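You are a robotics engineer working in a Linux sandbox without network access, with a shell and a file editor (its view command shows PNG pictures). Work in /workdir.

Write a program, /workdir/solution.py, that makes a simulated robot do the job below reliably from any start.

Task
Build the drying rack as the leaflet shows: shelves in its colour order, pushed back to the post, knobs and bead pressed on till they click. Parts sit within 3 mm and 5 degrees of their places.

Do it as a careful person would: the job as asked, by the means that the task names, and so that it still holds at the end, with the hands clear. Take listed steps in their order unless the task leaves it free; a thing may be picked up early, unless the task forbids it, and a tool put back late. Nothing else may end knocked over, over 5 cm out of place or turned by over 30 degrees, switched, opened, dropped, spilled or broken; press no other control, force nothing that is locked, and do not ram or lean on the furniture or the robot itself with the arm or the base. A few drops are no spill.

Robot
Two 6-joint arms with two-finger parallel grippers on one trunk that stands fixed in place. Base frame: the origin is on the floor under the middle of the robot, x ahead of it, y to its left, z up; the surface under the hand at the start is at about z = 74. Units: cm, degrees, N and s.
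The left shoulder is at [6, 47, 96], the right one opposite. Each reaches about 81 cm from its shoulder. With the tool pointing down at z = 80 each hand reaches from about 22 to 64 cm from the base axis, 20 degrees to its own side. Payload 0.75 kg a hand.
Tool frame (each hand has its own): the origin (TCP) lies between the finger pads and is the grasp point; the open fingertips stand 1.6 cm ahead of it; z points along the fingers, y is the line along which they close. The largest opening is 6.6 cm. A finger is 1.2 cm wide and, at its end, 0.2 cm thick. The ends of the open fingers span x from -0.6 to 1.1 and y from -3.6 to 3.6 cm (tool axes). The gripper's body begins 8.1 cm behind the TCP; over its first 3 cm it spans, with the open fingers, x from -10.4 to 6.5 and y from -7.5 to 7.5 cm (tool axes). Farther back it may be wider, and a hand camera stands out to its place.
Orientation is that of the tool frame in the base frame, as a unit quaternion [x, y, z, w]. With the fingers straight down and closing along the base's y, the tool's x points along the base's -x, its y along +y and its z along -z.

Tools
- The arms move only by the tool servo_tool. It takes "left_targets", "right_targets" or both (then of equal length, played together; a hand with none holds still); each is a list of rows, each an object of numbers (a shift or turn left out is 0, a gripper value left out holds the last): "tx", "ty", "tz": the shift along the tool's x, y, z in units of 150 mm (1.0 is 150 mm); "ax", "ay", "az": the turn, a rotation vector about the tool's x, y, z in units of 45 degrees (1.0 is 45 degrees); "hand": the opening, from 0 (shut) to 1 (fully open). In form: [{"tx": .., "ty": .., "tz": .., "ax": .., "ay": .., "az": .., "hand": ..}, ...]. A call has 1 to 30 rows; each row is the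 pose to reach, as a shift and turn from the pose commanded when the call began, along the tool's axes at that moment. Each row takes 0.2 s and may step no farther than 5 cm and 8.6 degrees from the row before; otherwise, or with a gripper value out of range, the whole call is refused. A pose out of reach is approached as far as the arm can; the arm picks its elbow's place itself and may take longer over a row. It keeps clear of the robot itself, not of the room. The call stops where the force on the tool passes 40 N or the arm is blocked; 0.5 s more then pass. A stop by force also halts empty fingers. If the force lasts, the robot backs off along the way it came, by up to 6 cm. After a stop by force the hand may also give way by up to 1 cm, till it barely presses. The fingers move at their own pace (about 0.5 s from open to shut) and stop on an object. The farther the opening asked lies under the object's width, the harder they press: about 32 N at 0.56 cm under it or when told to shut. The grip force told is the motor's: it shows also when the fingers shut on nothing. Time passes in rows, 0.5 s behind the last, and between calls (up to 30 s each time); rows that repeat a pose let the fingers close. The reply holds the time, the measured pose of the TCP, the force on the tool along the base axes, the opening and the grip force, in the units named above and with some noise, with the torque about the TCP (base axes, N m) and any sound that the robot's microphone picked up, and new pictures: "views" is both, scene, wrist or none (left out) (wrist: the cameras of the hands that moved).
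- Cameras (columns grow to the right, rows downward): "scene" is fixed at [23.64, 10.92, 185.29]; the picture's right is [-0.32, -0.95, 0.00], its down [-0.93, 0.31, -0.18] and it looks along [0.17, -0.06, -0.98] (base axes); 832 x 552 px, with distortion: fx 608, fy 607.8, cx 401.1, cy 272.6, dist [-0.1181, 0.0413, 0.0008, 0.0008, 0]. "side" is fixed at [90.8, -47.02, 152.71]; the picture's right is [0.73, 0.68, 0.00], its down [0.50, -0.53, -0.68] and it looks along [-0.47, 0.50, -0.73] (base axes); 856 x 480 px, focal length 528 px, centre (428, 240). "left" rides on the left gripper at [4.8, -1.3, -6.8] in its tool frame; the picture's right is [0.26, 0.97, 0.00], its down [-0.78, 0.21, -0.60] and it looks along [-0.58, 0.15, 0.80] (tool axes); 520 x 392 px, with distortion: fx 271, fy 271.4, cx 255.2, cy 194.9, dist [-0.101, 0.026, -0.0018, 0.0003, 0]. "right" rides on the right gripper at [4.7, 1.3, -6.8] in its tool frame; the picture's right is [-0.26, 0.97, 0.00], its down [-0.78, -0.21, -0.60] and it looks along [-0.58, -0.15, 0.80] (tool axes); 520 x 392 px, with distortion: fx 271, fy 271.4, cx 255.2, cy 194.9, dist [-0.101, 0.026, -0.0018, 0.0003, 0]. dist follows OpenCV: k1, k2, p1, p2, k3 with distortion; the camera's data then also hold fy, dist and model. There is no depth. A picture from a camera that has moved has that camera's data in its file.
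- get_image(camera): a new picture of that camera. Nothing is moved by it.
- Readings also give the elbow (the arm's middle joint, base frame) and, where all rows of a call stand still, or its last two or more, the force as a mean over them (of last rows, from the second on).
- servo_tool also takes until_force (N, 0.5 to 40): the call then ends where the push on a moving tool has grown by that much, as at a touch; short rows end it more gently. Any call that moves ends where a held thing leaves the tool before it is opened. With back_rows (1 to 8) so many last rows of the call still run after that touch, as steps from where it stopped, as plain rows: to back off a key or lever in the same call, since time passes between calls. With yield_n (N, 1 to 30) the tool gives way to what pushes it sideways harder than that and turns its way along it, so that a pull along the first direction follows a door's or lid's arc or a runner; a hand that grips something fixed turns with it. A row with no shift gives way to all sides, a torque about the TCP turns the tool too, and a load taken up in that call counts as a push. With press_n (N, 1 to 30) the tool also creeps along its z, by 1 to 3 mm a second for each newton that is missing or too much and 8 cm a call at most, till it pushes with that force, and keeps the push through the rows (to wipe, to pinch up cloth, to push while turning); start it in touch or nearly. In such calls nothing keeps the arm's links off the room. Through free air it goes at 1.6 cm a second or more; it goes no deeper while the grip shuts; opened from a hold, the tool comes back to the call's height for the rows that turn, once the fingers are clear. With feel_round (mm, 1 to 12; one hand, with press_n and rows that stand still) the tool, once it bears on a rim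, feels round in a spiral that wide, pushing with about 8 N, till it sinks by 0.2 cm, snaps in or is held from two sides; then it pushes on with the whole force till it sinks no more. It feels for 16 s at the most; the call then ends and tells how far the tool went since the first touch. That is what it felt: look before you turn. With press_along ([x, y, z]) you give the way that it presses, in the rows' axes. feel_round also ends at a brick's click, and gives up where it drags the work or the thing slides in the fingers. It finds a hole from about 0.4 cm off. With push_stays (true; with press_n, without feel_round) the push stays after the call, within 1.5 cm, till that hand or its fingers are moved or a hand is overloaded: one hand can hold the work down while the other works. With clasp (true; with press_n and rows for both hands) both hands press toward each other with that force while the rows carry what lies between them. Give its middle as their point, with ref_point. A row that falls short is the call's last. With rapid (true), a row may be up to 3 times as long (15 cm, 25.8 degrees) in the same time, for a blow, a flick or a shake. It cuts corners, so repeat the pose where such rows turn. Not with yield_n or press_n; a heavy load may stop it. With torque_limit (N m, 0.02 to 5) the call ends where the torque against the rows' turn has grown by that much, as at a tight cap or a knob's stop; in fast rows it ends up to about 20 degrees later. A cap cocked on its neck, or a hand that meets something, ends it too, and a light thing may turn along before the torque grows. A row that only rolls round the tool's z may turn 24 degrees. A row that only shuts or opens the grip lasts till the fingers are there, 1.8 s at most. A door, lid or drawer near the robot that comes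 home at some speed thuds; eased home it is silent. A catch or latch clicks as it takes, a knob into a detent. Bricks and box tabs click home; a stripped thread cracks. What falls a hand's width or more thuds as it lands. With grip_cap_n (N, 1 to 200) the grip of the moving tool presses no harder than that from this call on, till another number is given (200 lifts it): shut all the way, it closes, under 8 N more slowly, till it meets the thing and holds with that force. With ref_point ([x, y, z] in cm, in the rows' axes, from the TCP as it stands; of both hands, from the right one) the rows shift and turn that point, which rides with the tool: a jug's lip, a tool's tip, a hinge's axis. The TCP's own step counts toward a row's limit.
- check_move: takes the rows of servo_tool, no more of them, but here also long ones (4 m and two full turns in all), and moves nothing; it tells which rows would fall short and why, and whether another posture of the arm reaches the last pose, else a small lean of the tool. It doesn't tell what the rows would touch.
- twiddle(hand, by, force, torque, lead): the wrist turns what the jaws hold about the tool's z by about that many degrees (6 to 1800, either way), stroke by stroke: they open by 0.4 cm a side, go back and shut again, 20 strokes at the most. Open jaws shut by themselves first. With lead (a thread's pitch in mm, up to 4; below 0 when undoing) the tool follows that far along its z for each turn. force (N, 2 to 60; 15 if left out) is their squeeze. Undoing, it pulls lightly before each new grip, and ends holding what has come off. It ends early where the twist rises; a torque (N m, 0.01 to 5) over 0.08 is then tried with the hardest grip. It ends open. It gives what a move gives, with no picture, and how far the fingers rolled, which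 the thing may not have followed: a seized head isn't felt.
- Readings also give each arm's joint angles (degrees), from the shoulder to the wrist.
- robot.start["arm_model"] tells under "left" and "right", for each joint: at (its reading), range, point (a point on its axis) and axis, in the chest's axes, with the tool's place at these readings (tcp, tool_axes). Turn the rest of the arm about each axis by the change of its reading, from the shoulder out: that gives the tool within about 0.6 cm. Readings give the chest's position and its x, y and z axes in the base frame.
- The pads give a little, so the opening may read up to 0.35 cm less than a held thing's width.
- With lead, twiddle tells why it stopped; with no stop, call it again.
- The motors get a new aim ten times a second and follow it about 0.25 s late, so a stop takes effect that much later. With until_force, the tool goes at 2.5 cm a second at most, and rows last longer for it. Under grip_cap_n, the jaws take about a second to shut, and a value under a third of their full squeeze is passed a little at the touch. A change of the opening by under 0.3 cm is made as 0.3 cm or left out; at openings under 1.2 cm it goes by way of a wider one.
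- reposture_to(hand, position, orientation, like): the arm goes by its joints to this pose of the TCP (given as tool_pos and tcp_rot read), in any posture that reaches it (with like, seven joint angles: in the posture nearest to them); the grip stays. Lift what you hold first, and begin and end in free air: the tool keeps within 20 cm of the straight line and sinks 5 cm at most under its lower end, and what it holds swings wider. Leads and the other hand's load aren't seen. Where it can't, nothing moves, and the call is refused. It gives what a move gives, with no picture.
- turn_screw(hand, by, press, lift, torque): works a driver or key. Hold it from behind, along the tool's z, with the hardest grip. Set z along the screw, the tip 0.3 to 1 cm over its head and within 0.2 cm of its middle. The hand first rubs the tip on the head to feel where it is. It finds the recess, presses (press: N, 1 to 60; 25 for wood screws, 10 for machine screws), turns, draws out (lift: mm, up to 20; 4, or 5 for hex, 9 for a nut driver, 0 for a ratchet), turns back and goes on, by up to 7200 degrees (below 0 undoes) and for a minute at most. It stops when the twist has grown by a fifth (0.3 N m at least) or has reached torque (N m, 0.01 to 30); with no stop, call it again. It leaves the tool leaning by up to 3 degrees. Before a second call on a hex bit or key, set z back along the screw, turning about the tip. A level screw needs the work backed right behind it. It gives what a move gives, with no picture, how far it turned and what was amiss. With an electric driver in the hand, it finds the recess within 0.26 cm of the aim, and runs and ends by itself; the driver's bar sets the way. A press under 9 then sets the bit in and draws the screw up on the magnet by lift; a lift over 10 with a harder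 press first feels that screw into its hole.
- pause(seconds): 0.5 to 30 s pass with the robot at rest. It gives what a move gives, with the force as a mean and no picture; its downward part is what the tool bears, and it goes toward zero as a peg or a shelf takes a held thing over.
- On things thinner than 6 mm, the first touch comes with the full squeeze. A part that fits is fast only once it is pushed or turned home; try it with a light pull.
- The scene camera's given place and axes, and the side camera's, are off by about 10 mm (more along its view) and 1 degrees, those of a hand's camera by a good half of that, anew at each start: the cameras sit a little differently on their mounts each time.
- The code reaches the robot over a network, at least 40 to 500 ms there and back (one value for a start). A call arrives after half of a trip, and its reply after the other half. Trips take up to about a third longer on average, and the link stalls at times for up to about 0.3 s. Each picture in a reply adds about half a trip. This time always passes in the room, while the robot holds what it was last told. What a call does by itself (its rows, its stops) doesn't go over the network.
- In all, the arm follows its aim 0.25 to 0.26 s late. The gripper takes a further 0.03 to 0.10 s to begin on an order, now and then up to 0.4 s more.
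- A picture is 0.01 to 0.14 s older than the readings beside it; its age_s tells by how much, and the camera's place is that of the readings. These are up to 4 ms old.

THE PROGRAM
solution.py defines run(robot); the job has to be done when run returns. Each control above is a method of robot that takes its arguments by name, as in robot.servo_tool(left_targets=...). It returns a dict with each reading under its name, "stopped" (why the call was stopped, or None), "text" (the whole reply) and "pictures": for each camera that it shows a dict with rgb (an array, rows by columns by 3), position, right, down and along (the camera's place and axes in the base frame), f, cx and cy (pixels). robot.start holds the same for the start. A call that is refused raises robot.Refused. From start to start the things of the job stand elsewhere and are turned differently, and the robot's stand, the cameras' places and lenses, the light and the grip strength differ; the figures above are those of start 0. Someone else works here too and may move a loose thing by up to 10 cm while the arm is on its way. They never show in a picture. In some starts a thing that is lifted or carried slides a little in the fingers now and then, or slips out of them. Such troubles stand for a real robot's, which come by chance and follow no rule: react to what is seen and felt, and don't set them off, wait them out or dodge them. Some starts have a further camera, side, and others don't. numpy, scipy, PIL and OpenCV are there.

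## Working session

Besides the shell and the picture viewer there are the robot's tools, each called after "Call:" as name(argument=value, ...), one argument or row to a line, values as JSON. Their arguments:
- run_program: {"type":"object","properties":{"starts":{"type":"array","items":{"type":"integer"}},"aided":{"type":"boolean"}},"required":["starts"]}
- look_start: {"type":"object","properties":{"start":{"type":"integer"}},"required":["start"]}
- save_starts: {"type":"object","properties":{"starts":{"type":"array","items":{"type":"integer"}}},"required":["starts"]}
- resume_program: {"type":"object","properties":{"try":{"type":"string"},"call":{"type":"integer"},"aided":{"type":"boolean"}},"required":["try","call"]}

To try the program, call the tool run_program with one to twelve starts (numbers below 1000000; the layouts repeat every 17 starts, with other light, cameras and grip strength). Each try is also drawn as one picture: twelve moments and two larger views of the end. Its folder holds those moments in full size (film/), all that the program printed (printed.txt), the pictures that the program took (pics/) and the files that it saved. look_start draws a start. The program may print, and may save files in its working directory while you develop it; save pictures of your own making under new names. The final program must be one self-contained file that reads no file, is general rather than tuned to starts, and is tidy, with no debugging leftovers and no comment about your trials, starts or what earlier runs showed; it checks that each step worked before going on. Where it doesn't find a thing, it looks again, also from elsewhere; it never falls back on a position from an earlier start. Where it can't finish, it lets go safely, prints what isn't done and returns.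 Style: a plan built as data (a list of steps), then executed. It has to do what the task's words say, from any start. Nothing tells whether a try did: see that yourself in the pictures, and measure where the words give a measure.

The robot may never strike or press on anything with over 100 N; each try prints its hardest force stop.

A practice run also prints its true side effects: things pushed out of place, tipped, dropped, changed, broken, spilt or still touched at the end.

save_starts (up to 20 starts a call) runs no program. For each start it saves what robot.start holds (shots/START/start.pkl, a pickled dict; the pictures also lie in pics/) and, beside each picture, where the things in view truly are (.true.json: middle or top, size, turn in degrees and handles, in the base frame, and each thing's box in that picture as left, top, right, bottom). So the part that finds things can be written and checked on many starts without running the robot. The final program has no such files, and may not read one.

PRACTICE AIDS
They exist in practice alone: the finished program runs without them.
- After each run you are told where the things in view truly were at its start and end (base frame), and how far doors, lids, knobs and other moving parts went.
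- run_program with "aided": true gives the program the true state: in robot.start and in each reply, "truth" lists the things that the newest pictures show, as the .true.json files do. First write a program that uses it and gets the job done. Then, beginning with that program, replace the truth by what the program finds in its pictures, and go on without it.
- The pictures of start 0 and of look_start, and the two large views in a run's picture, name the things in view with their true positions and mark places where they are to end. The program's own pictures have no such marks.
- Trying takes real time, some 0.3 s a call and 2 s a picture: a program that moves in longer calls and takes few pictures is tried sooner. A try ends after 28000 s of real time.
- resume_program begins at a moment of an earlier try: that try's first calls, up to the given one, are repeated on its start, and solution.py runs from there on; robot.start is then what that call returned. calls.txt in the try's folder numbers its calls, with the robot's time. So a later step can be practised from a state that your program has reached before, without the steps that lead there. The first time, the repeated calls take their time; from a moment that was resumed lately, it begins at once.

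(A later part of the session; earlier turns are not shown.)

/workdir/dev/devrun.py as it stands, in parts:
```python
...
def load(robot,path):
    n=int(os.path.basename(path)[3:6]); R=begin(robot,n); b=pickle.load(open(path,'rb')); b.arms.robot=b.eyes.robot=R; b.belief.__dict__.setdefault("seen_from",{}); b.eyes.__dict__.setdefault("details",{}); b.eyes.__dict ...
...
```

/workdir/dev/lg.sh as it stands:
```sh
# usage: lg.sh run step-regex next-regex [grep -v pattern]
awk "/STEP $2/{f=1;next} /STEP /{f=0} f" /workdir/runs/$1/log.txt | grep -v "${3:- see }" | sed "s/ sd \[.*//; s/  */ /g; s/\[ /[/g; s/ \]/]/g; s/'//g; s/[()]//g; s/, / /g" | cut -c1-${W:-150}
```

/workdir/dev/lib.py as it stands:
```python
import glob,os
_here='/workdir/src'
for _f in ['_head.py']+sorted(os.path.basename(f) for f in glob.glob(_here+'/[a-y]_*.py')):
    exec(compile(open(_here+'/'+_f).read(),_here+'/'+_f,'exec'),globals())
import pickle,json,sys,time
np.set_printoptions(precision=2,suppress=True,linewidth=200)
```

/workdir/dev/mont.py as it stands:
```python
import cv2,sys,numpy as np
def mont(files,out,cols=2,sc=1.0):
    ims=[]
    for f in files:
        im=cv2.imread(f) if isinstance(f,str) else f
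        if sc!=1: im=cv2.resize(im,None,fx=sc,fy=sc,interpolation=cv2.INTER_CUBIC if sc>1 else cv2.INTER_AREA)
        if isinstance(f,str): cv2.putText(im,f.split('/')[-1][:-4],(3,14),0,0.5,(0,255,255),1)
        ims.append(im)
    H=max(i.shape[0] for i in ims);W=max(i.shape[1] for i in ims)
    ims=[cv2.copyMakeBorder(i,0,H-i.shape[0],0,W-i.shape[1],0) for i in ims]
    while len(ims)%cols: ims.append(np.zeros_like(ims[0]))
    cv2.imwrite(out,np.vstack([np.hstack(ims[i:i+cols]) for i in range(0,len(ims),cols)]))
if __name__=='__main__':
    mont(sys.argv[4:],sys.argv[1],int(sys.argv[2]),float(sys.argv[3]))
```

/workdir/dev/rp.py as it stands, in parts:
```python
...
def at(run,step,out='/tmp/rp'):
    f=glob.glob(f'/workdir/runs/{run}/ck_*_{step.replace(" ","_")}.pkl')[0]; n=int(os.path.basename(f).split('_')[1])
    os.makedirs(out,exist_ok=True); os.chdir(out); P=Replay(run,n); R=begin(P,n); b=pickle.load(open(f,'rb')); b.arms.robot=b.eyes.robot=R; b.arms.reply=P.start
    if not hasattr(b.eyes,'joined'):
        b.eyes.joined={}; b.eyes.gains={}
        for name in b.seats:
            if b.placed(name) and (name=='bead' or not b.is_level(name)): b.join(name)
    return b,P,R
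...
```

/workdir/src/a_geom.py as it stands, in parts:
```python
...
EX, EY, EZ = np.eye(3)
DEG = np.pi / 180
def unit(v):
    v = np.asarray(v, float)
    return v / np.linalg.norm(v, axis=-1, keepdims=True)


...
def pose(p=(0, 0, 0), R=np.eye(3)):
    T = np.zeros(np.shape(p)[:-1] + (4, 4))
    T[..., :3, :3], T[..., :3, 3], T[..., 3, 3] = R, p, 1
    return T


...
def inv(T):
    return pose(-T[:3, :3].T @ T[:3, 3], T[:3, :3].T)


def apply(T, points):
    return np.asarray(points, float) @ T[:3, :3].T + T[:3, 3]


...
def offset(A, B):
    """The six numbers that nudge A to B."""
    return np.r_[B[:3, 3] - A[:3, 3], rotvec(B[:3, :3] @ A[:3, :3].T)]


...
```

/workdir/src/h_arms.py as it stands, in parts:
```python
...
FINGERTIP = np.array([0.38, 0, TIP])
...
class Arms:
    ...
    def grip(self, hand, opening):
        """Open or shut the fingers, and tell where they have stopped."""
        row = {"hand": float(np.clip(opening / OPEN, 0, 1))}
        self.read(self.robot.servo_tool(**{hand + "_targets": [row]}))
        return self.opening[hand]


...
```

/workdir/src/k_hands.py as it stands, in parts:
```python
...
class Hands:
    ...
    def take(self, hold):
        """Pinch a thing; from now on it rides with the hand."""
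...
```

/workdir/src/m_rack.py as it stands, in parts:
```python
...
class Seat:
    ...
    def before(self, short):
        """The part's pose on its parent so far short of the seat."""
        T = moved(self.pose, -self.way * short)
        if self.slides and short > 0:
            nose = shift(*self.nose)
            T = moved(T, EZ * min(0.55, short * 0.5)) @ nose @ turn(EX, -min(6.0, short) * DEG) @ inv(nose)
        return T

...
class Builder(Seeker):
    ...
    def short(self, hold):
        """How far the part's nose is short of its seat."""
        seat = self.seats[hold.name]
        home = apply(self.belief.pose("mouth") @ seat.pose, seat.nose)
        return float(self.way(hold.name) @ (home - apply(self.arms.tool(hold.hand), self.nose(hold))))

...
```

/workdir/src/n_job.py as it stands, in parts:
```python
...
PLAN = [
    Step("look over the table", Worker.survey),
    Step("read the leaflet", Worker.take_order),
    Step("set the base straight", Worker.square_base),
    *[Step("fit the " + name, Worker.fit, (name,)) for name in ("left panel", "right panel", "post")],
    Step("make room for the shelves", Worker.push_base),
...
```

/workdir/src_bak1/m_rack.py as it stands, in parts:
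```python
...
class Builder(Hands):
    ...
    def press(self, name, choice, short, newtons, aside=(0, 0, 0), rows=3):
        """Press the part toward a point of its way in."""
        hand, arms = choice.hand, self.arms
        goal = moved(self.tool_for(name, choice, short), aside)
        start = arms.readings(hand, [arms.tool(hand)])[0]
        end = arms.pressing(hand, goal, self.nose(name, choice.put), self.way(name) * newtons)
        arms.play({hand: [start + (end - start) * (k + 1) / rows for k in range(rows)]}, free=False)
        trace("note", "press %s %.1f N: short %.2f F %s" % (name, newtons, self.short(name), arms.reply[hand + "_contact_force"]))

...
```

View /workdir/v/m.jpg

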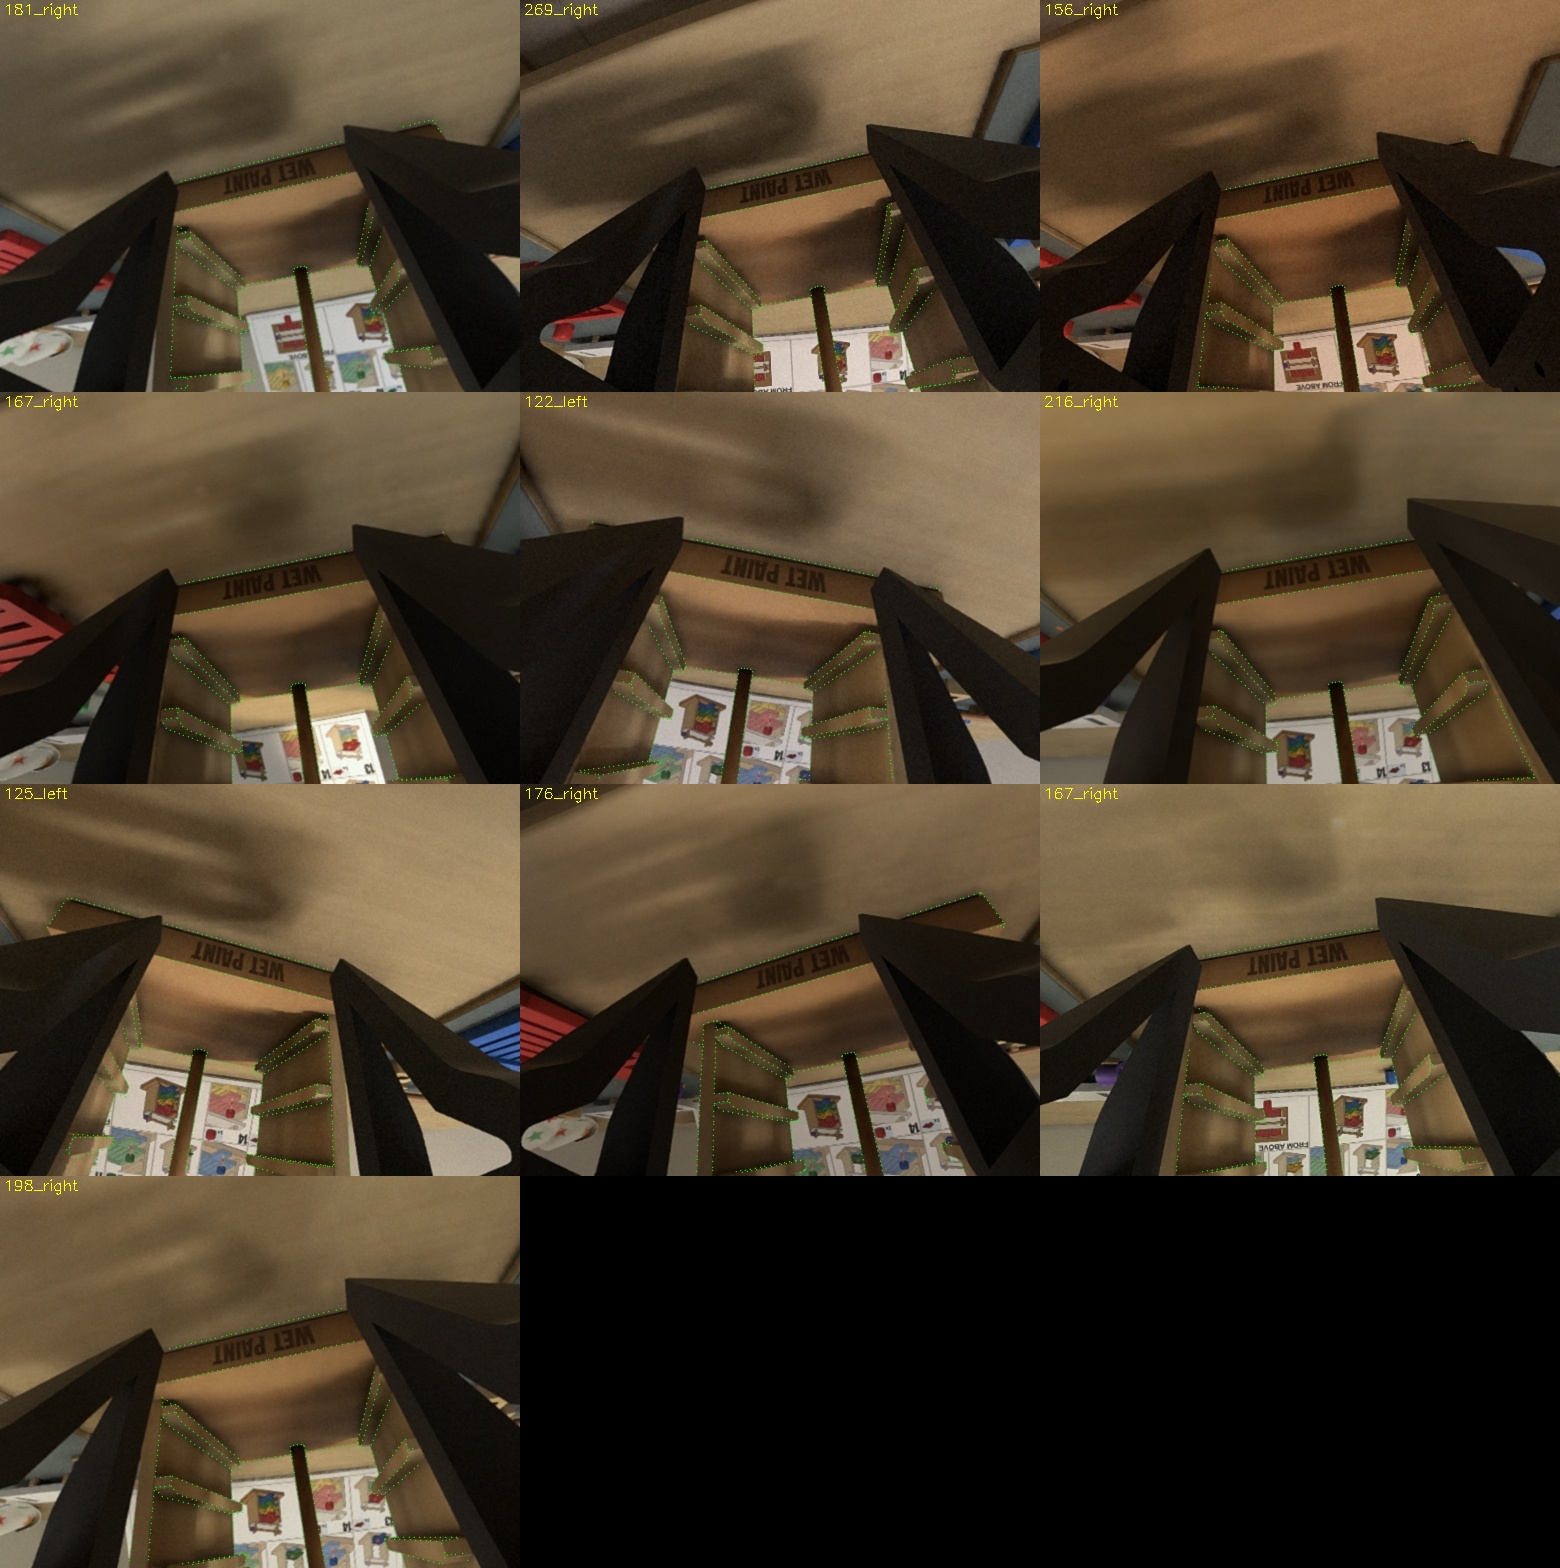

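```bash
cd /workdir; W=135 bash dev/lg.sh 041_start83 "post" | grep -v "nose" | head -70
```

```text
 100 173.3 note choice post left cost 3.2 grip 7 stops 2
 108 185.6 miss take [0.06 -0.04 0.04]
 109 187.0 note grip post 1.04 for 1.19 force 33.2
 115 196.3 note peck post 1.8 [0. 0.] mouth [0.02 0.03 0.01]
 126 215.1 note wiggled
 128 215.1 note peck post 1.8 [0. 0.] mouth [0.04 0.05 0.02]
 136 230.7 note wiggled
 138 230.7 note peck post 1.8 [0.06 0.08] mouth [0.05 0.06 0.02]
 143 243.3 note wiggled
 145 243.3 note peck post 1.8 [-0.1 -0.03] mouth [0.05 0.06 0.02]
 151 257.8 note wiggled
 153 257.8 note peck post 1.8 [0.09 -0.03] mouth [0.05 0.06 0.02]
 158 270.5 note wiggled
 160 270.5 note rim 0.18 -> 0.02
 160 270.5 note peck post 1.8 [-0.06 0.08] mouth [0.04 -0.04 0.16]
 165 283.3 note wiggled
 170 293.6 note wiggled
 174 302.1 note wiggled
 178 310.5 note wiggled
 180 310.5 note peck post 1.8 [-0. -0.1] mouth [0.05 -0.02 0.14]
 188 326.4 note wiggled
 190 326.4 TROUBLE the post does not go in
 203 345.1 TROUBLE the post is not where it was
 211 357.6 spot scene post [0.55 0.39] [46.46 15.27 74.85] 
 213 362.1 TROUBLE the post cannot be taken to its place as it lies
 219 370.5 spot scene post [0.53 0.38 0.29] [46.19 15.22 75.33] 
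 221 375.1 TROUBLE the post cannot be taken to its place as it lies
 227 383.2 spot scene post [0.52 0.38 0.3] [46.15 15.23 75.29] 
 229 387.9 TROUBLE the post cannot be taken to its place as it lies
 234 394.0 spot scene post [0.52 0.38 0.3] [46.14 15.23 75.28] 
 236 399.2 TROUBLE the post cannot be taken to its place as it lies
 242 407.2 spot scene post [0.55 0.38 0.31] [46.24 15.27 74.99] 
 244 411.9 TROUBLE the post cannot be taken to its place as it lies
 250 420.0 spot scene post [0.54 0.37 0.3] [46.23 15.27 74.97] 
 252 424.7 TROUBLE the post cannot be taken to its place as it lies
 258 433.0 spot scene post [0.54 0.31 0.3] [46.23 15.28 74.96] 
 260 437.5 TROUBLE the post cannot be taken to its place as it lies
 266 445.6 spot scene post [0.55 0.39 0.31] [46.22 15.25 74.96] 
 268 450.2 TROUBLE the post cannot be taken to its place as it lies
 268 450.2 GIVE UP
```

```bash
cd /workdir; cat dev/devrun.py | sed -n 1,140p; cat dev/t60.py
```

```text
"""Development harness: tracing, truth start, checkpoints."""
import lib
from lib import *
import traceback
class Counted:
    def __init__(s,robot,n=0): s.robot=robot; s.n=n; s.start=robot.start; s.Refused=robot.Refused; s.last=robot.start; s.truth={}
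    def __getattr__(s,k):
        f=getattr(s.robot,k)
        def g(**kw):
            r=f(**kw); s.n+=1
            if 'time' in r: s.last=r
            extra={a:b for a,b in r.items() if not a.startswith(('left_','right_','chest','time','text','pictures','truth','stopped','taken','stops so','left joints','right joints'))}
            if extra or r['stopped']: log('   !',k,r['stopped'],extra)
            CALLS.append((s.n,k,kw,{a:b for a,b in r.items() if a not in('pictures','text')}))
            return r
        return g
CALLS=[]; G={}
def log(*a):
    R=G.get('robot'); line=('%4d %6.1f '%(R.n,R.last['time']) if R else '')+' '.join(str(x) for x in a).replace('array','')
    G['file'].write(line+'\n'); G['file'].flush()
U=np.array([1,1,1,57.3,57.3,57.3])
def trace(kind,*a):
    if kind=='see':
        cam,name,view,m,prior,sur=a
        log('  see',cam,name,'sup %.2f n %d far %.0f sur %.0f'%(m.support,len(m.points),norm(m.points.mean(0)),sur),offset(prior,m.pose)*U)
        if G.get('view') is not view: G['view']=view; G['im']=cv2.resize(np.uint8(view.rgb.clip(0,255))[...,::-1],None,fx=2,fy=2,interpolation=cv2.INTER_CUBIC)
        for u,v in (view.project(m.points)+0.5)*2-0.5: cv2.circle(G['im'],(int(round(u)),int(round(v))),1,(0,255,0) if m.support>=lib.SURE else (255,0,255),-1)
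        os.makedirs('ov',exist_ok=True); cv2.imwrite('ov/%03d_%s.jpg'%(G['robot'].n,cam),G['im'])
    elif kind=='nose':
        b,h=a; seat=b.seats[h.name]; P=b.belief.pose('nose','mouth')@inv(h.put); sh=b.short(h); S=seat.before(sh)
        log('  nose %5.2f'%sh,apply(P,seat.nose)-apply(S,seat.nose),offset(S,P)[3:]/DEG,b.arms.reply[h.hand+'_contact_force'],'lean %.2f'%(b.way(h.name)@(b.belief.pose(seat.parent)-b.belief.pose('base')@b.in_rack(seat.parent))[:3,3]),'sd',np.sqrt(np.diag((lambda L:L@b.belief.doubt('nose','mouth')@L.T)(lever(apply(P,seat.nose)-(P@h.put)[:3,3])))[:3]))
    elif kind=='press':
        b,sunk,N,goals=a
        log('  press',N,'sunk %.2f'%sunk,*[(hand,offset(goals[hand],b.arms.tool(hand))*U,b.arms.reply[hand+'_contact_force']) for hand in goals])
    elif kind=='spot':
        cam,name,sc,T=a; t=G.get('truth',{}).get(name)
        log('  spot',cam,name,sc,'' if T is None else T[:3,3],'' if t is None or T is None else 'err %s %.0f'%(T[:3,3]-t[:3,3],gap(T,t)[1]/DEG))
    elif kind=='hole':
        view,name,T,ratio=a; u,v=view.project(T[:3,3]).astype(int); im=np.pad(np.uint8(view.rgb.clip(0,255)),((40,40),(40,40),(0,0)))[v:v+80,u:u+80,::-1]
        log('  hole',name,'%.2f slant %.2f'%(ratio,unit(inv(T)[:3,3])[2])); os.makedirs('ov',exist_ok=True); cv2.imwrite('ov/hole_%03d_%03d.png'%(G['robot'].n,ratio*100),im)
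    elif kind=='trouble': log('TROUBLE',a[0])
    elif kind=='seat': log('  seat',a[0],a[1]*U)
    else: log(' ',kind,*a)
lib.trace=trace
def start_truth(layout):
    th={}
    for f in glob.glob(f'/workdir/shots/{layout}/pics/*.true.json'):
        for t in json.load(open(f))['things']: th[t['name'],tuple(t['centre'])]=t
    return list(th.values())
def which_layout(start):
    b=[t for t in start['truth'] if t['name']=='rack base'][0]['centre']
    return min(range(17),key=lambda s:norm(np.array([t for t in start_truth(s) if t['name']=='rack base'][0]['centre'])-b))
def colour_of(layout,t):
    st=pickle.load(open(f'/workdir/shots/{layout}/start.pkl','rb')); best=None
    for cam in('scene','side'):
        p=st['pictures'][cam]; v=View(p)
        for tt in json.load(open(f'/workdir/shots/{layout}/pics/000_{cam}.true.json'))['things']:
            if tt['name']==t['name'] and tt['centre']==t['centre'] and 'box' in tt:
                x0,y0,x1,y1=tt['box']; px=v.rgb[max(y0,0):y1,max(x0,0):x1].reshape(-1,3).astype(float); r,g,b=px.T; s=px.sum(1)+30
                sc={'blue':((b-r)/s>0.2)&(b>g*1.2)&(g>r),'green':((g-r)/s>0.15)&(g>b*1.2),'yellow':((g-b)/s>0.24)&(r>g),'red':((r-g)/s>0.3)}
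                for c,m in sc.items():
                    if (c in('blue','yellow'))==(t['centre'][1]>np.mean([u['centre'][1] for u in start_truth(layout) if u['name']=='side panel'])) and len(m) and (best is None or m.mean()>best[0]): best=(m.mean(),c)
    return best[1] if best else '?'
def true_poses(layout):
    out={}; T=start_truth(layout); pans=sorted([t for t in T if t['name']=='side panel'],key=lambda t:-t['centre'][1])
    for t,nm,sg in zip(pans,('left','right'),(1,-1)):
        yaw=(t['yaw']-(0 if sg>0 else 180))*DEG; P=flat(*t['centre'][:2],74.6+TENON,yaw)@shift(-0.4*sg,0,0); out[nm+' panel']=P
        out[nm+' board']=moved(P@shift(12.5*sg,-10,0),EZ*(74-P[2,3]))
    for t in T:
        n=t['name']; c=np.array(t['centre']); yaw=t.get('yaw',0)*DEG
        if n=='rack base': out['base']=flat(c[0],c[1],76,yaw)
        if n=='stop post': out['post']=flat(c[0],c[1],74.6,0)
        if n=='yoke': out['yoke']=flat(c[0],c[1],76.03,yaw)
        if n=='handle rod': out['rod']=frame(c,out['left board'][:3,0],EZ)@shift(z=-6.42)
        if n=='end bead': out['bead']=frame(c,out['right board'][:3,0],EZ)
        if n=='slatted shelf': out[colour_of(layout,t)+' shelf']=flat(c[0],c[1],c[2]-0.89,yaw)@shift(0,2.28,0)
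        if n=='shelf knob': out[colour_of(layout,t)+' knob']=flat(*c,0)@turn(EX,(t['tilt'] if t['tilt']>60 else 0)*DEG)
    for kind in(' shelf',' knob'):
        if '?'+kind in out: out[[c+kind for c in COLOURS if c+kind not in out][0]]=out.pop('?'+kind)
    return out
def init_from_truth(b,layout):
    for n,T in true_poses(layout).items():
        b.belief.put(n,T,spread((0.15,0.15,0.05),(0.3,0.3,1.0)) if 'shelf' not in n and 'knob' not in n else spread(0.2,(3,3,1)))
def save(b,step):
    R=G['robot']; b.arms.robot=b.eyes.robot=None; rep=b.arms.reply; b.arms.reply=None
    pickle.dump(b,open('ck_%03d_%s.pkl'%(R.n,step.replace(' ','_')),'wb')); b.arms.robot=b.eyes.robot=R; b.arms.reply=rep
def begin(robot,n=0):
    G['file']=open('log.txt','w'); G['robot']=Counted(robot,n); return G['robot']
def load(robot,path):
    n=int(os.path.basename(path)[3:6]); R=begin(robot,n); b=pickle.load(open(path,'rb')); b.arms.robot=b.eyes.robot=R; b.belief.__dict__.setdefault("seen_from",{}); b.eyes.__dict__.setdefault("details",{}); b.eyes.__dict__.setdefault("slack",{}); b.__dict__.setdefault('clicked',set()); b.arms.__dict__.setdefault('clicks',0); b.fixed=[FURNITURE]; b.__dict__.setdefault('clutter',Boxes.of()); b.__dict__.setdefault('decoys',[]); b.__dict__.setdefault('overhead',['scene']); b.arms.read(R.start); return b
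def finish():
    pickle.dump(CALLS,open('calls.pkl','wb'))
SHORT={'look over the table':'survey','read the leaflet':'leaflet','set the base straight':'base','press the bead on':'bead','make room for the shelves':'push','check the rack':'check','take the hands away':'end'}
for i,c in enumerate(COLOURS): SHORT['slide shelf %d in'%(i+1)]=c+' shelf'; SHORT['press knob %d on'%(i+1)]=c+' knob'
def short(step): return SHORT.get(step.text,step.text.replace('fit the ',''))
def steps(b,plan):
    try:
        for step in plan:
            save(b,short(step)); log('STEP',short(step))
            if b.perform(step): log('GIVE UP'); b.give_up(); print('failed',step.text); break
    except Exception as e:
        log(traceback.format_exc()); print('crashed',step.text,repr(e))
    finish()
def find_ck(start):
    """The newest checkpoint that was saved at the moment this resumed try begins."""
    best=None
    for f in sorted(glob.glob('/workdir/runs/*/ck_*.pkl')):
        d=os.path.dirname(f); n=int(os.path.basename(f)[3:6])
        if not os.path.exists(d+'/log.txt'): continue
        if d not in G: G[d]={int(l[:4]):float(l[5:12]) for l in open(d+'/log.txt') if l[:4].strip().isdigit() and ' STEP ' in l}
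        if abs(G[d].get(n,-9)-start['time'])<3.0:
            b=pickle.load(open(f,'rb'))
            e=sum(norm(b.belief.joints[h]-joints_of(start,h)) for h in SIDE)+abs(G[d][n]-start['time'])*0.001
            if best is None or e<=best[0]+1e-9: best=e,f
    return best[1]
def resume(robot):
    f=find_ck(robot.start); b=load(robot,f); log('from',f); b.__class__=Worker
    for k,v in dict(sites=None,heavy=set(),reserved=Boxes.of(),unexamined=set(),lost=set(),failed=[],engaged=None,latest=None).items(): b.__dict__.setdefault(k,v)
    b.seats=dict(SEATS); b.__dict__.setdefault('misses',{n:[] for n in KINDS}); b.eyes.slack['base']=spread((0.7, 0.7, 0.01), (0.05, 0.05, 7))
    for i,c in enumerate(COLOURS): b.seats[c+' shelf']=shelf_seat(i); b.seats[c+' knob']=knob_seat(c)
    for c in COLOURS:
        n=c+' shelf'
        if b.belief.parent.get(n,1) is None: T=b.belief.pose(n); b.belief.loosen(n,spread((0,0,0.5),0)); b.belief.assume(None,n,flat(*T[:2,3],b.ground(T[:3,3]),yaw_of(T)),spread((50,50,0.08),(1,1,500)))
    for n in b.seats:
        if b.placed(n) and n.split()[-1] in LOOSE: b.eyes.slack[n]=LOOSE[n.split()[-1]]
    return b,os.path.basename(f)[7:-4].replace('_',' ')
def guess_layout(start):
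    p=np.array(start['pictures']['scene']['position'])
    for f in glob.glob('/workdir/shots/*/start.pkl'):
        if norm(np.array(pickle.load(open(f,'rb'))['pictures']['scene']['position'])-p)<0.05: return int(f.split('/')[-2])%17
_resume=resume
def resume(robot):
    b,s=_resume(robot)
    for n in BOARDS:
        if n not in b.eyes.slack:
            b.eyes.slack[n]=spread((0.5, 0.5, 0.03), (0.1, 0.1, 2)); T=b.belief.pose(n); b.belief.assume(None,n,flat(*T[:2,3],TABLE,yaw_of(T)),FLAT)
    return b,s
import glob,re,sys,os
rows=[]
for d in sorted(glob.glob('/workdir/runs/03[3469]_*')+glob.glob('/workdir/runs/04*')):
    if not os.path.exists(d+'/log.txt'): continue
    L=open(d+'/log.txt').read().split('\n'); step=None; out={}
    for i,l in enumerate(L):
        if ' STEP ' in l: step=l.split('STEP ')[1]; out[step]=dict(cost='',s='')
        if step is None: continue
        o=out[step]
        if 'note choice' in l: o['cost']=l.split('cost ')[1].split()[0]
        if 'note peck' in l: o['s']+='p'; gate=float(re.search(r' (\d+\.\d) \[',l).group(1))
        if ' nose ' in l and ' see ' not in l: last=float(l.split('nose')[1].split()[0])
        if 'wiggled' in l:
            nxt=next((float(m.split('nose')[1].split()[0]) for m in L[i:] if ' nose ' in m and ' see ' not in m),last)
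            o['s']+=('W' if nxt<gate-0.28 else 'w') if last>gate-0.3 else ('D' if nxt<last-0.2 else 'd')
    print(d[-11:],' | '.join('%s %s %s'%(k[:1]+k.split()[-1][:2],out[k]['cost'],out[k]['s']) for k in ('left panel','right panel','post','yoke','rod','bead') if k in out)[:230])
```

```bash
cd /workdir; python dev/t60.py | tail -14 | cut -c1-200; W=115 bash dev/lg.sh 041_start83 "post" XXX | awk '$1>=110 && $1<=204' | grep -v "see" | grep "nose\|TROUBLE" | head -50
```

```text
039_start64 lpa 1.1 p | rpa 1.0 pwpwpwpwpd | ppo 5.2 pwwpwpwwpwpwpwpww
039_start65 lpa 1.1 p | rpa 0.0 pW | ppo 2.4 pW | yyo 0.2 p | rro 1.8 pDpD | bbe 0.6 p
040_start67 lpa 1.0 pwpW | rpa 0.1 pwpW | ppo 3.6 pwpwpW | yyo 0.6 p | rro 0.3 pWdDDpddpwp | bbe 0.6 p
040_start74 lpa 0.3 p | rpa 0.0 pW | ppo 4.5 pwpwpwpwpwpwpD | yyo 0.3 p | rro 0.5 pp | bbe 0.7 pW
040_start75 lpa 0.0 p | rpa 0.5 p | ppo 1.8 pwwp | yyo 1.3 p | rro 0.2 pp | bbe 0.6 pW
040_start80 lpa 0.3 pW | rpa 0.1 pWd | ppo 2.9 pwpW | yyo 1.1 p | rro 2.3 pWdDpwppDpWD | bbe 0.7 p
041_start76 lpa 0.0 p | rpa 0.2 p | ppo 0.3 pWD | yyo 1.5 p | rro 0.0 pp | bbe 0.7 p
041_start77 lpa 0.2 pwp | rpa 0.2 pwpwwp | ppo 1.6 pwpwwdp | yyo 1.5 pD | rro 0.1 pp | bbe 0.7 pwp
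041_start79 lpa 0.0 pwp | rpa 0.4 p | ppo 0.6 pW | yyo 1.4 p | rro 0.1 pp | bbe 0.6 p
041_start81 lpa 0.3 pW | rpa 0.1 pwpwpwpwp | ppo 2.6 pwwp | yyo 5.9 pwwpwwpwpwpwpwpwpwpwwpwpwp
041_start82 lpa 1.2 pW | rpa 0.0 pW | ppo 2.1 pwpwpW | yyo 0.2 p | rro 1.8 ppW | bbe 0.6 p
041_start83 lpa 0.8 p | rpa 0.0 pW | ppo 3.2 pwpwpwpwpwpWDddpw
041_start85 lpa 0.0 pWd | rpa 0.6 pW | ppo 0.4 pwpwwpWD | yyo 1.7 p | rro 0.0 pp | bbe 3.5 pWp
041_start86 lpa 0.0 pW | rpa 1.1 pwp | ppo 0.4 pW | yyo 1.4 p | rro 0.1 pp | bbe 0.6 pp
 115 196.3 nose 4.63 [0.13 0.03 -0.] [0.37 -0.17 -0.42] [-10.6 12.4 -2.3] lean 0.00
 118 199.2 nose 2.69 [-0.06 -0.35 0.] [-1.05 0.09 0.1] [2.3 -2.4 2.7] lean 0.00
 121 202.6 nose 2.38 [0.05 -0.33 0.] [-0.49 0.31 -0.3] [3.7 -3.8 3.3] lean 0.00
 124 206.2 nose 1.89 [-0.29 -0.16 0.] [-0.57 0.66 0.] [7.6 -8.0 4.7] lean 0.00
 125 209.1 nose 1.86 [0.24 0.07 -0.] [0.36 -0.22 -0.18] [1.0 -2.3 3.7] lean 0.00
 128 215.1 nose 1.91 [-0.69 -0.28 0.] [-0.85 3.36 0.43] [0.4 -0.7 10.4] lean 0.00
 131 218.8 nose 2.59 [-0.29 -0.04 0.] [-0.03 0.9 0.14] [3.0 -3.4 2.4] lean 0.00
 134 222.2 nose 2.72 [-0.01 -0.09 0.] [-0.07 -0.15 -0.16] [4.4 -3.8 1.6] lean 0.00
 135 224.6 nose 1.86 [0.06 0.12 -0.] [0.34 -0.03 0.25] [-0.2 0.1 3.9] lean 0.00
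 138 230.7 nose 1.88 [-0.41 -0.27 0.] [-0.8 2.02 0.38] [5.9 -4.7 9.7] lean 0.00
 141 234.3 nose 2.54 [-0.23 -0.03 0.] [-0.13 0.53 -0.12] [3.8 -4.9 1.8] lean 0.00
 142 237.2 nose 1.84 [0.14 0.29 -0.] [0.43 -0.55 0.08] [3.7 -3.9 7.6] lean 0.00
 145 243.3 nose 1.88 [-0.54 -0.04 0.] [-0.38 1.89 0.11] [4.2 -4.1 7.6] lean 0.00
 148 247.0 nose 2.85 [0.13 0.11 -0.] [0.3 -0.28 0.27] [3.4 -3.4 2.0] lean 0.00
 149 250.0 nose 2.04 [0.17 0.18 -0.] [0.31 -0.17 -0.02] [1.5 -1.8 3.6] lean 0.00
 150 251.8 nose 1.98 [0.12 0.13 -0.] [0.17 -0.16 -0.16] [0.6 -1.8 2.8] lean 0.00
 153 257.8 nose 1.88 [0.06 -0.16 0.] [-0.51 -0.21 0.17] [-1.4 2.5 8.5] lean 0.00
 156 261.5 nose 3.46 [0.09 0.03 -0.] [0.43 -0.35 -0.17] [1.8 -1.3 2.4] lean 0.00
 157 264.5 nose 1.98 [0.13 0.06 -0.] [0.35 -0.28 -0.3] [2.1 -1.3 3.3] lean 0.00
 160 270.5 nose 1.98 [-0.16 -0.3 0.] [-0.88 1.27 -0.05] [3.4 -3.9 9.5] lean 0.00
 163 274.1 nose 3.40 [0.04 0.24 -0.] [0.45 -0.17 -0.29] [0.8 -1.4 3.8] lean 0.00
 164 277.2 nose 1.77 [-0.03 0.21 -0.] [0.24 -0.13 0.09] [1.6 -1.8 4.1] lean 0.00
 167 283.3 nose 1.17 [0.05 -0.06 0.] [-0.4 -1.05 1.04] [-1.0 2.1 5.9] lean 0.00
 168 285.7 nose 1.20 [0.4 0.06 -0.] [0.22 -1.02 0.45] [-2.4 1.7 8.8] lean 0.00
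 169 287.5 nose 1.24 [0.7 0.13 -0.] [0.1 -1.34 0.39] [1.8 -2.1 12.8] lean 0.00
 172 293.6 nose 0.92 [0.03 -0.15 0.] [-0.29 -0.54 -0.39] [2.8 -2.7 9.2] lean 0.00
 173 296.0 nose 1.05 [0.52 0.23 -0.] [0.36 -1.06 0.65] [2.7 -2.0 12.0] lean 0.00
 176 302.1 nose 0.86 [0.07 -0.08 0.] [-0.64 -0.67 1.34] [3.8 -2.5 10.8] lean 0.00
 177 304.5 nose 1.01 [0.63 0.24 -0.] [0.51 -1.31 0.28] [2.9 -2.7 13.9] lean 0.00
 180 310.5 nose 0.81 [0.02 -0.04 0.] [-0.58 -0.41 1.47] [1.5 -2.3 7.5] lean 0.00
 183 314.5 nose 3.32 [0.43 0.07 -0.] [0.46 -1.01 0.07] [0.4 -1.6 3.0] lean 0.00
 186 317.4 nose 3.04 [0.13 -0.11 0.] [-0.08 -0.18 0.3] [2.2 -2.1 2.0] lean 0.00
 187 320.4 nose 1.74 [0.2 0.04 -0.] [0.23 -0.45 -0.02] [3.2 -2.9 6.5] lean 0.00
 190 326.4 nose 1.73 [0.08 -0.19 0.] [-0.51 0.8 0.6] [4.4 -4.7 11.4] lean 0.00
 190 326.4 TROUBLE the post does not go in
 203 345.1 TROUBLE the post is not where it was
```

```bash
cd /workdir; ls runs/041_start83/ov | awk -F_ '$1>=110 && $1<=204' | tr '\n' ' '
```

```text
111_left.jpg 114_left.jpg 115_right.jpg 117_left.jpg 118_right.jpg 120_left.jpg 121_right.jpg 123_left.jpg 124_right.jpg 127_left.jpg 128_right.jpg 130_left.jpg 131_right.jpg 133_left.jpg 134_right.jpg 137_left.jpg 138_right.jpg 140_left.jpg 141_right.jpg 144_left.jpg 145_right.jpg 147_left.jpg 148_right.jpg 152_left.jpg 153_right.jpg 155_left.jpg 156_right.jpg 159_left.jpg 160_right.jpg 162_left.jpg 163_right.jpg 166_left.jpg 167_right.jpg 171_left.jpg 172_right.jpg 175_left.jpg 176_right.jpg 179_left.jpg 180_right.jpg 182_left.jpg 183_right.jpg 185_left.jpg 186_right.jpg 189_left.jpg 190_right.jpg 194_left.jpg 196_left.jpg 203_left.jpg 
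```

```bash
cd /workdir; python dev/mont.py v/m.jpg 3 0.6 runs/041_start83/ov/{133_left,134_right,138_right,179_left,180_right,194_left,196_left,203_left}.jpg; python - <<'E'
import pickle
for c in pickle.load(open('runs/041_start83/calls.pkl','rb')):
    if 190<c[0]<204 and 'time' in c[3]: print(c[0],c[3]['left_tool_pos'],c[3]['left_contact_force'],c[3]['left_grip_width'],c[3].get('heard',''),c[3]['left_joint angles'])
E
```

```text
191 [46.76, -1.63, 90.39] [4.8, -5.6, 12.1] 1.04  [45.3, 42.7, 0.0, 60.1, 20.0, 50.2, -40.1]
192 [46.76, -1.63, 90.39] [5.3, -7.0, 10.2] 1.04  [45.3, 42.7, 0.0, 60.2, 20.0, 50.2, -40.1]
193 [46.73, -1.66, 92.72] [0.2, -0.1, -4.1] 1.04  [45.4, 42.0, 0.0, 56.9, 18.6, 54.4, -37.9]
195 [45.41, 14.72, 92.06] [7.6, -4.7, -1.0] 1.04  [34.2, 18.0, 0.0, 98.5, 21.7, 38.1, -41.1]
197 [45.33, 14.81, 91.44] [7.9, -4.7, -2.1] 1.04  [33.8, 17.2, 0.0, 102.5, 27.2, 32.2, -46.5]
198 [45.45, 15.07, 90.47] [0.4, -1.2, 3.5] 1.04  [33.5, 17.9, 0.0, 103.5, 28.8, 30.6, -48.5]
199 [45.51, 14.93, 90.35] [-3.1, 2.4, 8.2] 1.04  [33.5, 18.0, 0.0, 104.2, 30.9, 29.1, -50.6]
200 [45.51, 14.8, 90.43] [1.7, -0.8, 0.4] 2.45  [33.5, 18.0, 0.0, 104.2, 31.6, 29.0, -51.4]
201 [44.31, 16.81, 93.96] [6.1, -4.6, -2.2] 2.45  [31.8, 11.1, 0.0, 107.0, 30.0, 32.9, -50.3]
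202 [44.28, 16.9, 93.98] [5.6, -4.1, -2.4] 6.59  [31.8, 11.0, 0.0, 107.0, 29.7, 33.1, -49.7]
```

View /workdir/v/m.jpg

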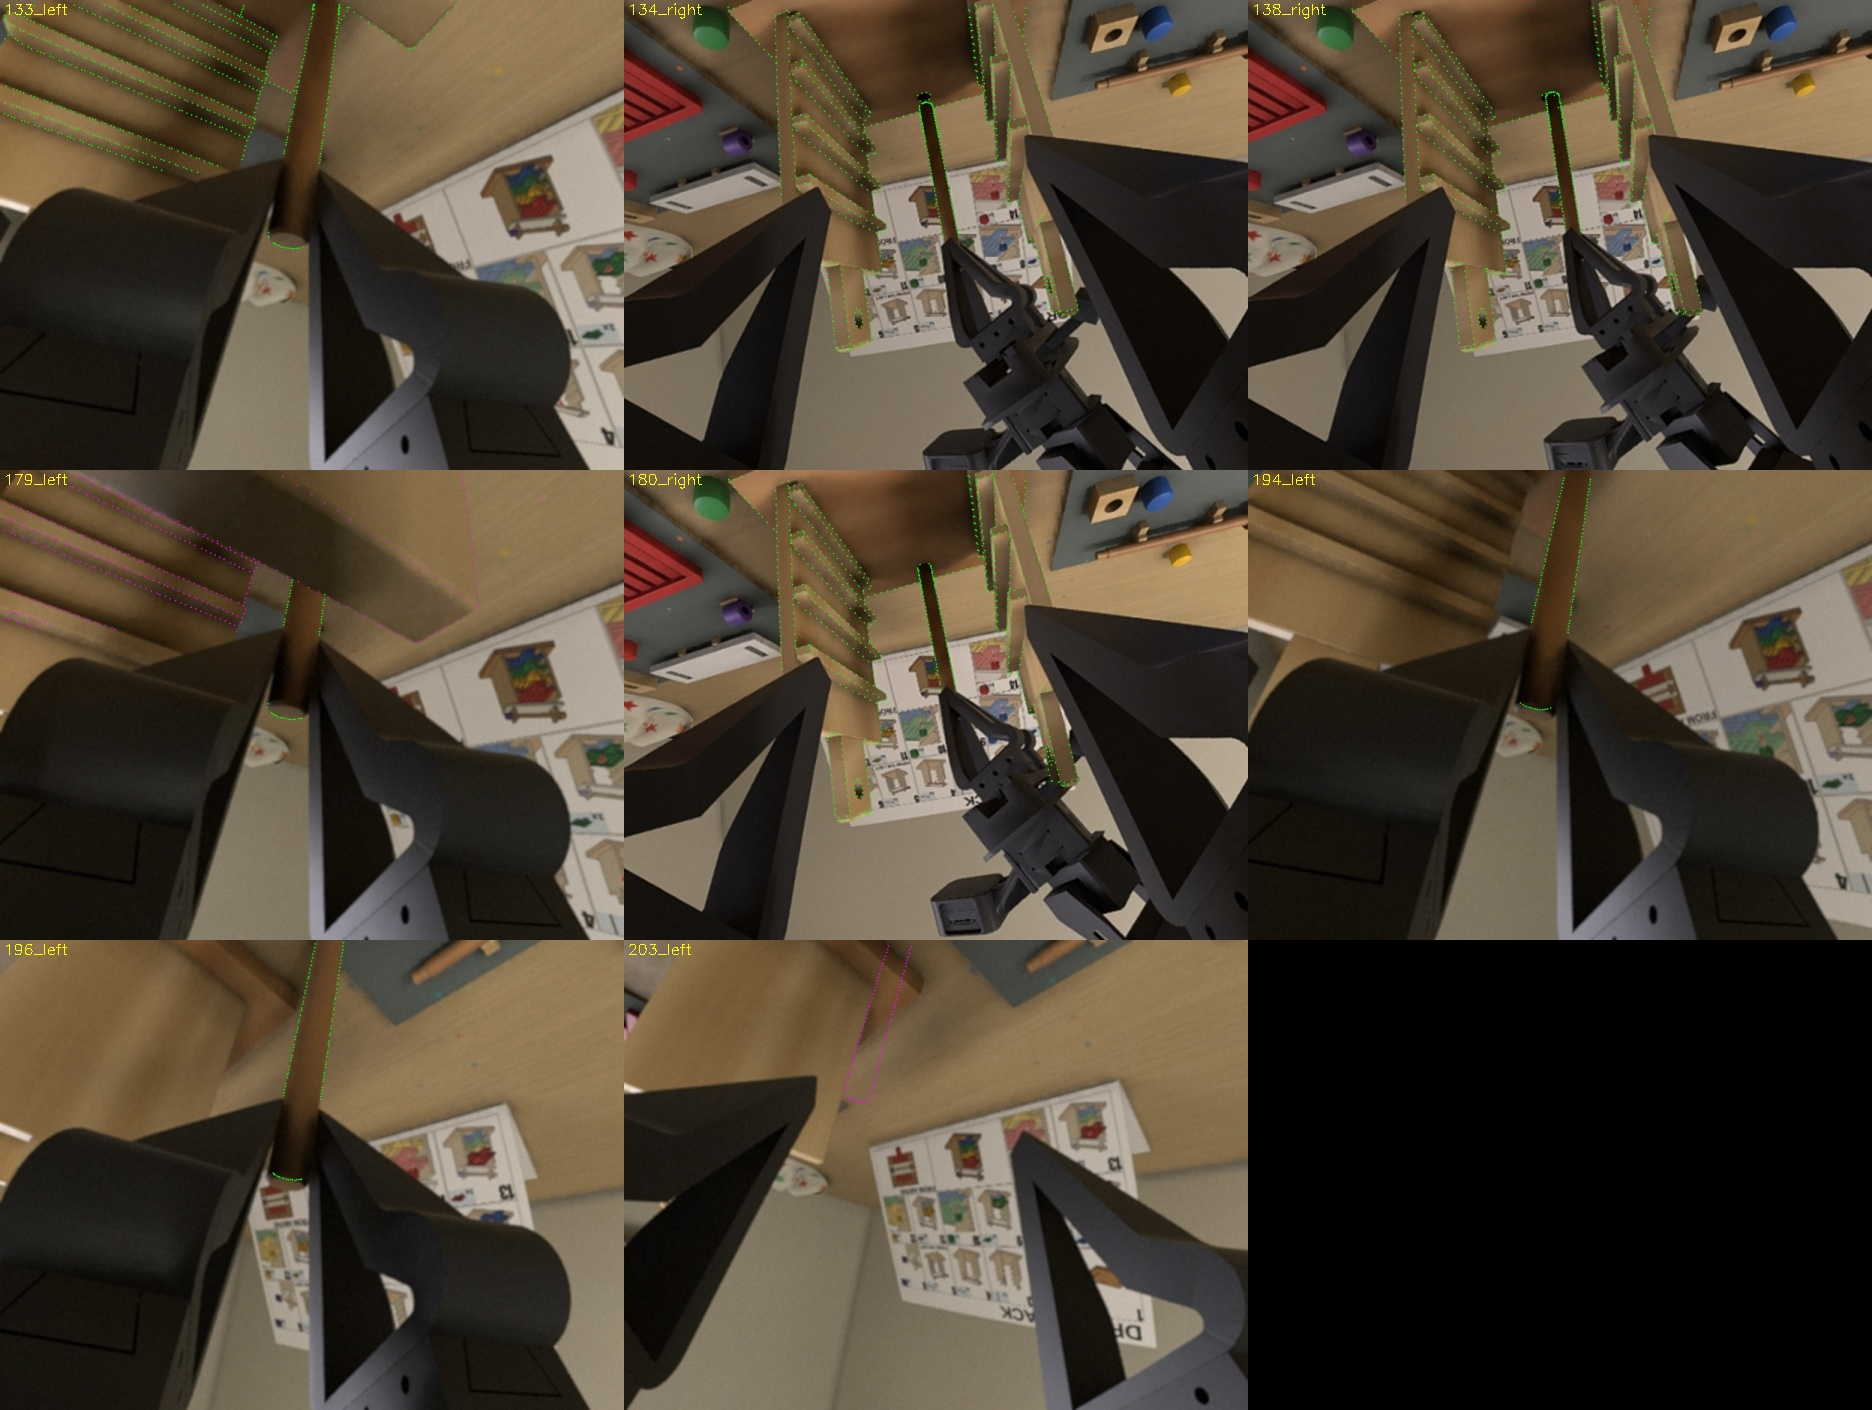

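```bash
cd /workdir/dev; cat t68.py; cat > t70.py <<'E'
from rp import *
run,step=sys.argv[1:3]
b,P,R=at(run,step)
old=lib.trace
def tr(kind,*a):
    if kind=='nose':
        w,h=a; L=w.belief.local[h.name]; d=offset(inv(h.take@h.grip.tool),L); seat=w.seats[h.name]
        Pn=w.belief.pose('nose','mouth')@inv(h.put); sh=w.short(h); e=apply(Pn,seat.nose)-apply(seat.before(sh),seat.nose)
        T=w.belief.pose(h.hand,'mouth'); y=unit(T[:3,1]*[1,1,0]); x=np.cross(y,EZ)
        print(R.n,'short %.2f'%sh,'foot piv %.2f y %.2f'%(e@x,e@y),'inhand rot',(d[3:]/DEG).round(1),'slide %.2f'%(apply(inv(L),FINGERTIP)[2]),'tool tilt %.1f'%(np.arccos(-T[2,2])/DEG),'lean dir %.1f'%(T[:3,2]@x))
    elif kind=='note': print(R.n,*a)
lib.trace=tr
s=[s for s in PLAN if short(s)==step][0]
try: s.action(b,*s.arguments)
except Exception as e: print(repr(e))
E
python t70.py 041_start83 post | cut -c1-120
```

```text
from rp import *
b,P,R=at(sys.argv[1],sys.argv[2])
i=[short(s) for s in PLAN].index(sys.argv[2]); devrun.save=lambda *a:None; devrun.finish=lambda:None
steps(b,PLAN[i:i+int(sys.argv[3])])
100 choice post left cost 3.2 grip 7 stops 2
109 grip post 1.04 for 1.19, force 33.2
115 short 4.63 foot piv 0.13 y -0.00 inhand rot [ 0.2 -0.4 -0.1] slide 12.81 tool tilt 23.9 lean dir 0.4
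115 peck post 1.8 [0. 0.] mouth [0.02 0.03 0.01]
118 short 2.69 foot piv -0.15 y -0.33 inhand rot [ 0.8 -0.2 -0.4] slide 12.75 tool tilt 23.4 lean dir 0.4
121 short 2.38 foot piv -0.03 y -0.33 inhand rot [ 1.  -0.2 -0.5] slide 12.71 tool tilt 23.4 lean dir 0.4
124 short 1.89 foot piv -0.32 y -0.08 inhand rot [ 1.1  0.2 -0.4] slide 12.71 tool tilt 23.4 lean dir 0.4
125 short 1.86 foot piv 0.25 y 0.00 inhand rot [ 1.1  0.2 -0.4] slide 12.71 tool tilt 24.5 lean dir 0.4
126 wiggled
128 short 1.91 foot piv -0.73 y -0.09 inhand rot [ 0.8  3.7 -0.4] slide 12.68 tool tilt 24.3 lean dir 0.4
128 peck post 1.8 [0. 0.] mouth [0.04 0.05 0.02]
131 short 2.59 foot piv -0.29 y 0.03 inhand rot [ 0.8  4.4 -0.5] slide 12.67 tool tilt 27.6 lean dir 0.5
134 short 2.72 foot piv -0.03 y -0.08 inhand rot [ 0.7  4.4 -0.4] slide 12.67 tool tilt 28.6 lean dir 0.5
135 short 1.86 foot piv 0.09 y 0.10 inhand rot [ 0.7  4.4 -0.4] slide 12.67 tool tilt 28.6 lean dir 0.5
136 wiggled
138 short 1.88 foot piv -0.47 y -0.16 inhand rot [ 0.7  6.6 -0.4] slide 12.66 tool tilt 28.4 lean dir 0.5
138 peck post 1.8 [0.06 0.08] mouth [0.05 0.06 0.02]
141 short 2.54 foot piv -0.23 y 0.03 inhand rot [ 0.8  7.  -0.4] slide 12.66 tool tilt 30.5 lean dir 0.5
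142 short 1.84 foot piv 0.21 y 0.24 inhand rot [ 0.8  7.  -0.4] slide 12.66 tool tilt 31.7 lean dir 0.5
143 wiggled
145 short 1.88 foot piv -0.53 y 0.10 inhand rot [ 0.7  9.  -0.4] slide 12.66 tool tilt 31.1 lean dir 0.5
145 peck post 1.8 [-0.1  -0.03] mouth [0.05 0.06 0.02]
148 short 2.85 foot piv 0.15 y 0.07 inhand rot [ 0.6  8.9 -0.4] slide 12.66 tool tilt 33.2 lean dir 0.5
149 short 2.04 foot piv 0.21 y 0.13 inhand rot [ 0.6  8.9 -0.4] slide 12.66 tool tilt 33.1 lean dir 0.5
150 short 1.98 foot piv 0.15 y 0.10 inhand rot [ 0.6  8.9 -0.4] slide 12.66 tool tilt 33.1 lean dir 0.5
151 wiggled
153 short 1.88 foot piv 0.02 y -0.17 inhand rot [ 0.6  8.7 -0.7] slide 12.62 tool tilt 32.7 lean dir 0.5
153 peck post 1.8 [ 0.09 -0.03] mouth [0.05 0.06 0.02]
156 short 3.46 foot piv 0.09 y 0.01 inhand rot [ 0.5  8.4 -0.5] slide 12.59 tool tilt 32.9 lean dir 0.5
157 short 1.98 foot piv 0.14 y 0.02 inhand rot [ 0.5  8.4 -0.5] slide 12.59 tool tilt 32.8 lean dir 0.5
158 wiggled
160 short 1.98 foot piv -0.23 y -0.25 inhand rot [ 0.8 10.3 -0.8] slide 12.61 tool tilt 32.8 lean dir 0.5
160 rim 0.18 -> 0.02
160 peck post 1.8 [-0.06  0.08] mouth [ 0.04 -0.04  0.16]
163 short 3.40 foot piv 0.10 y 0.22 inhand rot [ 0.7 10.3 -0.6] slide 12.66 tool tilt 34.6 lean dir 0.6
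164 short 1.77 foot piv 0.03 y 0.21 inhand rot [ 0.7 10.3 -0.6] slide 12.66 tool tilt 34.5 lean dir 0.6
165 wiggled
167 short 1.17 foot piv 0.03 y -0.07 inhand rot [ 0.7  8.9 -0.5] slide 12.62 tool tilt 33.8 lean dir 0.6
168 short 1.20 foot piv 0.40 y -0.05 inhand rot [ 0.7  8.9 -0.5] slide 12.62 tool tilt 33.9 lean dir 0.6
169 short 1.24 foot piv 0.71 y -0.06 inhand rot [ 0.7  8.9 -0.5] slide 12.62 tool tilt 34.2 lean dir 0.6
170 wiggled
172 short 0.92 foot piv -0.01 y -0.15 inhand rot [ 0.7  8.3 -0.3] slide 12.74 tool tilt 32.7 lean dir 0.5
173 short 1.05 foot piv 0.56 y 0.08 inhand rot [ 0.7  8.3 -0.3] slide 12.74 tool tilt 33.4 lean dir 0.6
174 wiggled
176 short 0.86 foot piv 0.04 y -0.09 inhand rot [ 0.7  7.7 -0.3] slide 12.74 tool tilt 32.2 lean dir 0.5
177 short 1.01 foot piv 0.68 y 0.07 inhand rot [ 0.7  7.7 -0.3] slide 12.74 tool tilt 33.2 lean dir 0.5
178 wiggled
180 short 0.81 foot piv 0.00 y -0.04 inhand rot [ 0.7  7.4 -0.4] slide 12.74 tool tilt 31.6 lean dir 0.5
180 peck post 1.8 [-0.  -0.1] mouth [ 0.05 -0.02  0.14]
183 short 3.32 foot piv 0.44 y -0.04 inhand rot [ 0.6  6.7 -0.3] slide 12.69 tool tilt 31.8 lean dir 0.5
186 short 3.04 foot piv 0.10 y -0.14 inhand rot [ 0.6  6.7 -0.3] slide 12.70 tool tilt 30.9 lean dir 0.5
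187 short 1.74 foot piv 0.21 y -0.01 inhand rot [ 0.6  6.7 -0.3] slide 12.70 tool tilt 31.2 lean dir 0.5
188 wiggled
190 short 1.73 foot piv 0.02 y -0.21 inhand rot [ 0.7  8.3 -0.4] slide 12.70 tool tilt 31.4 lean dir 0.5
Trouble('the post does not go in')
```

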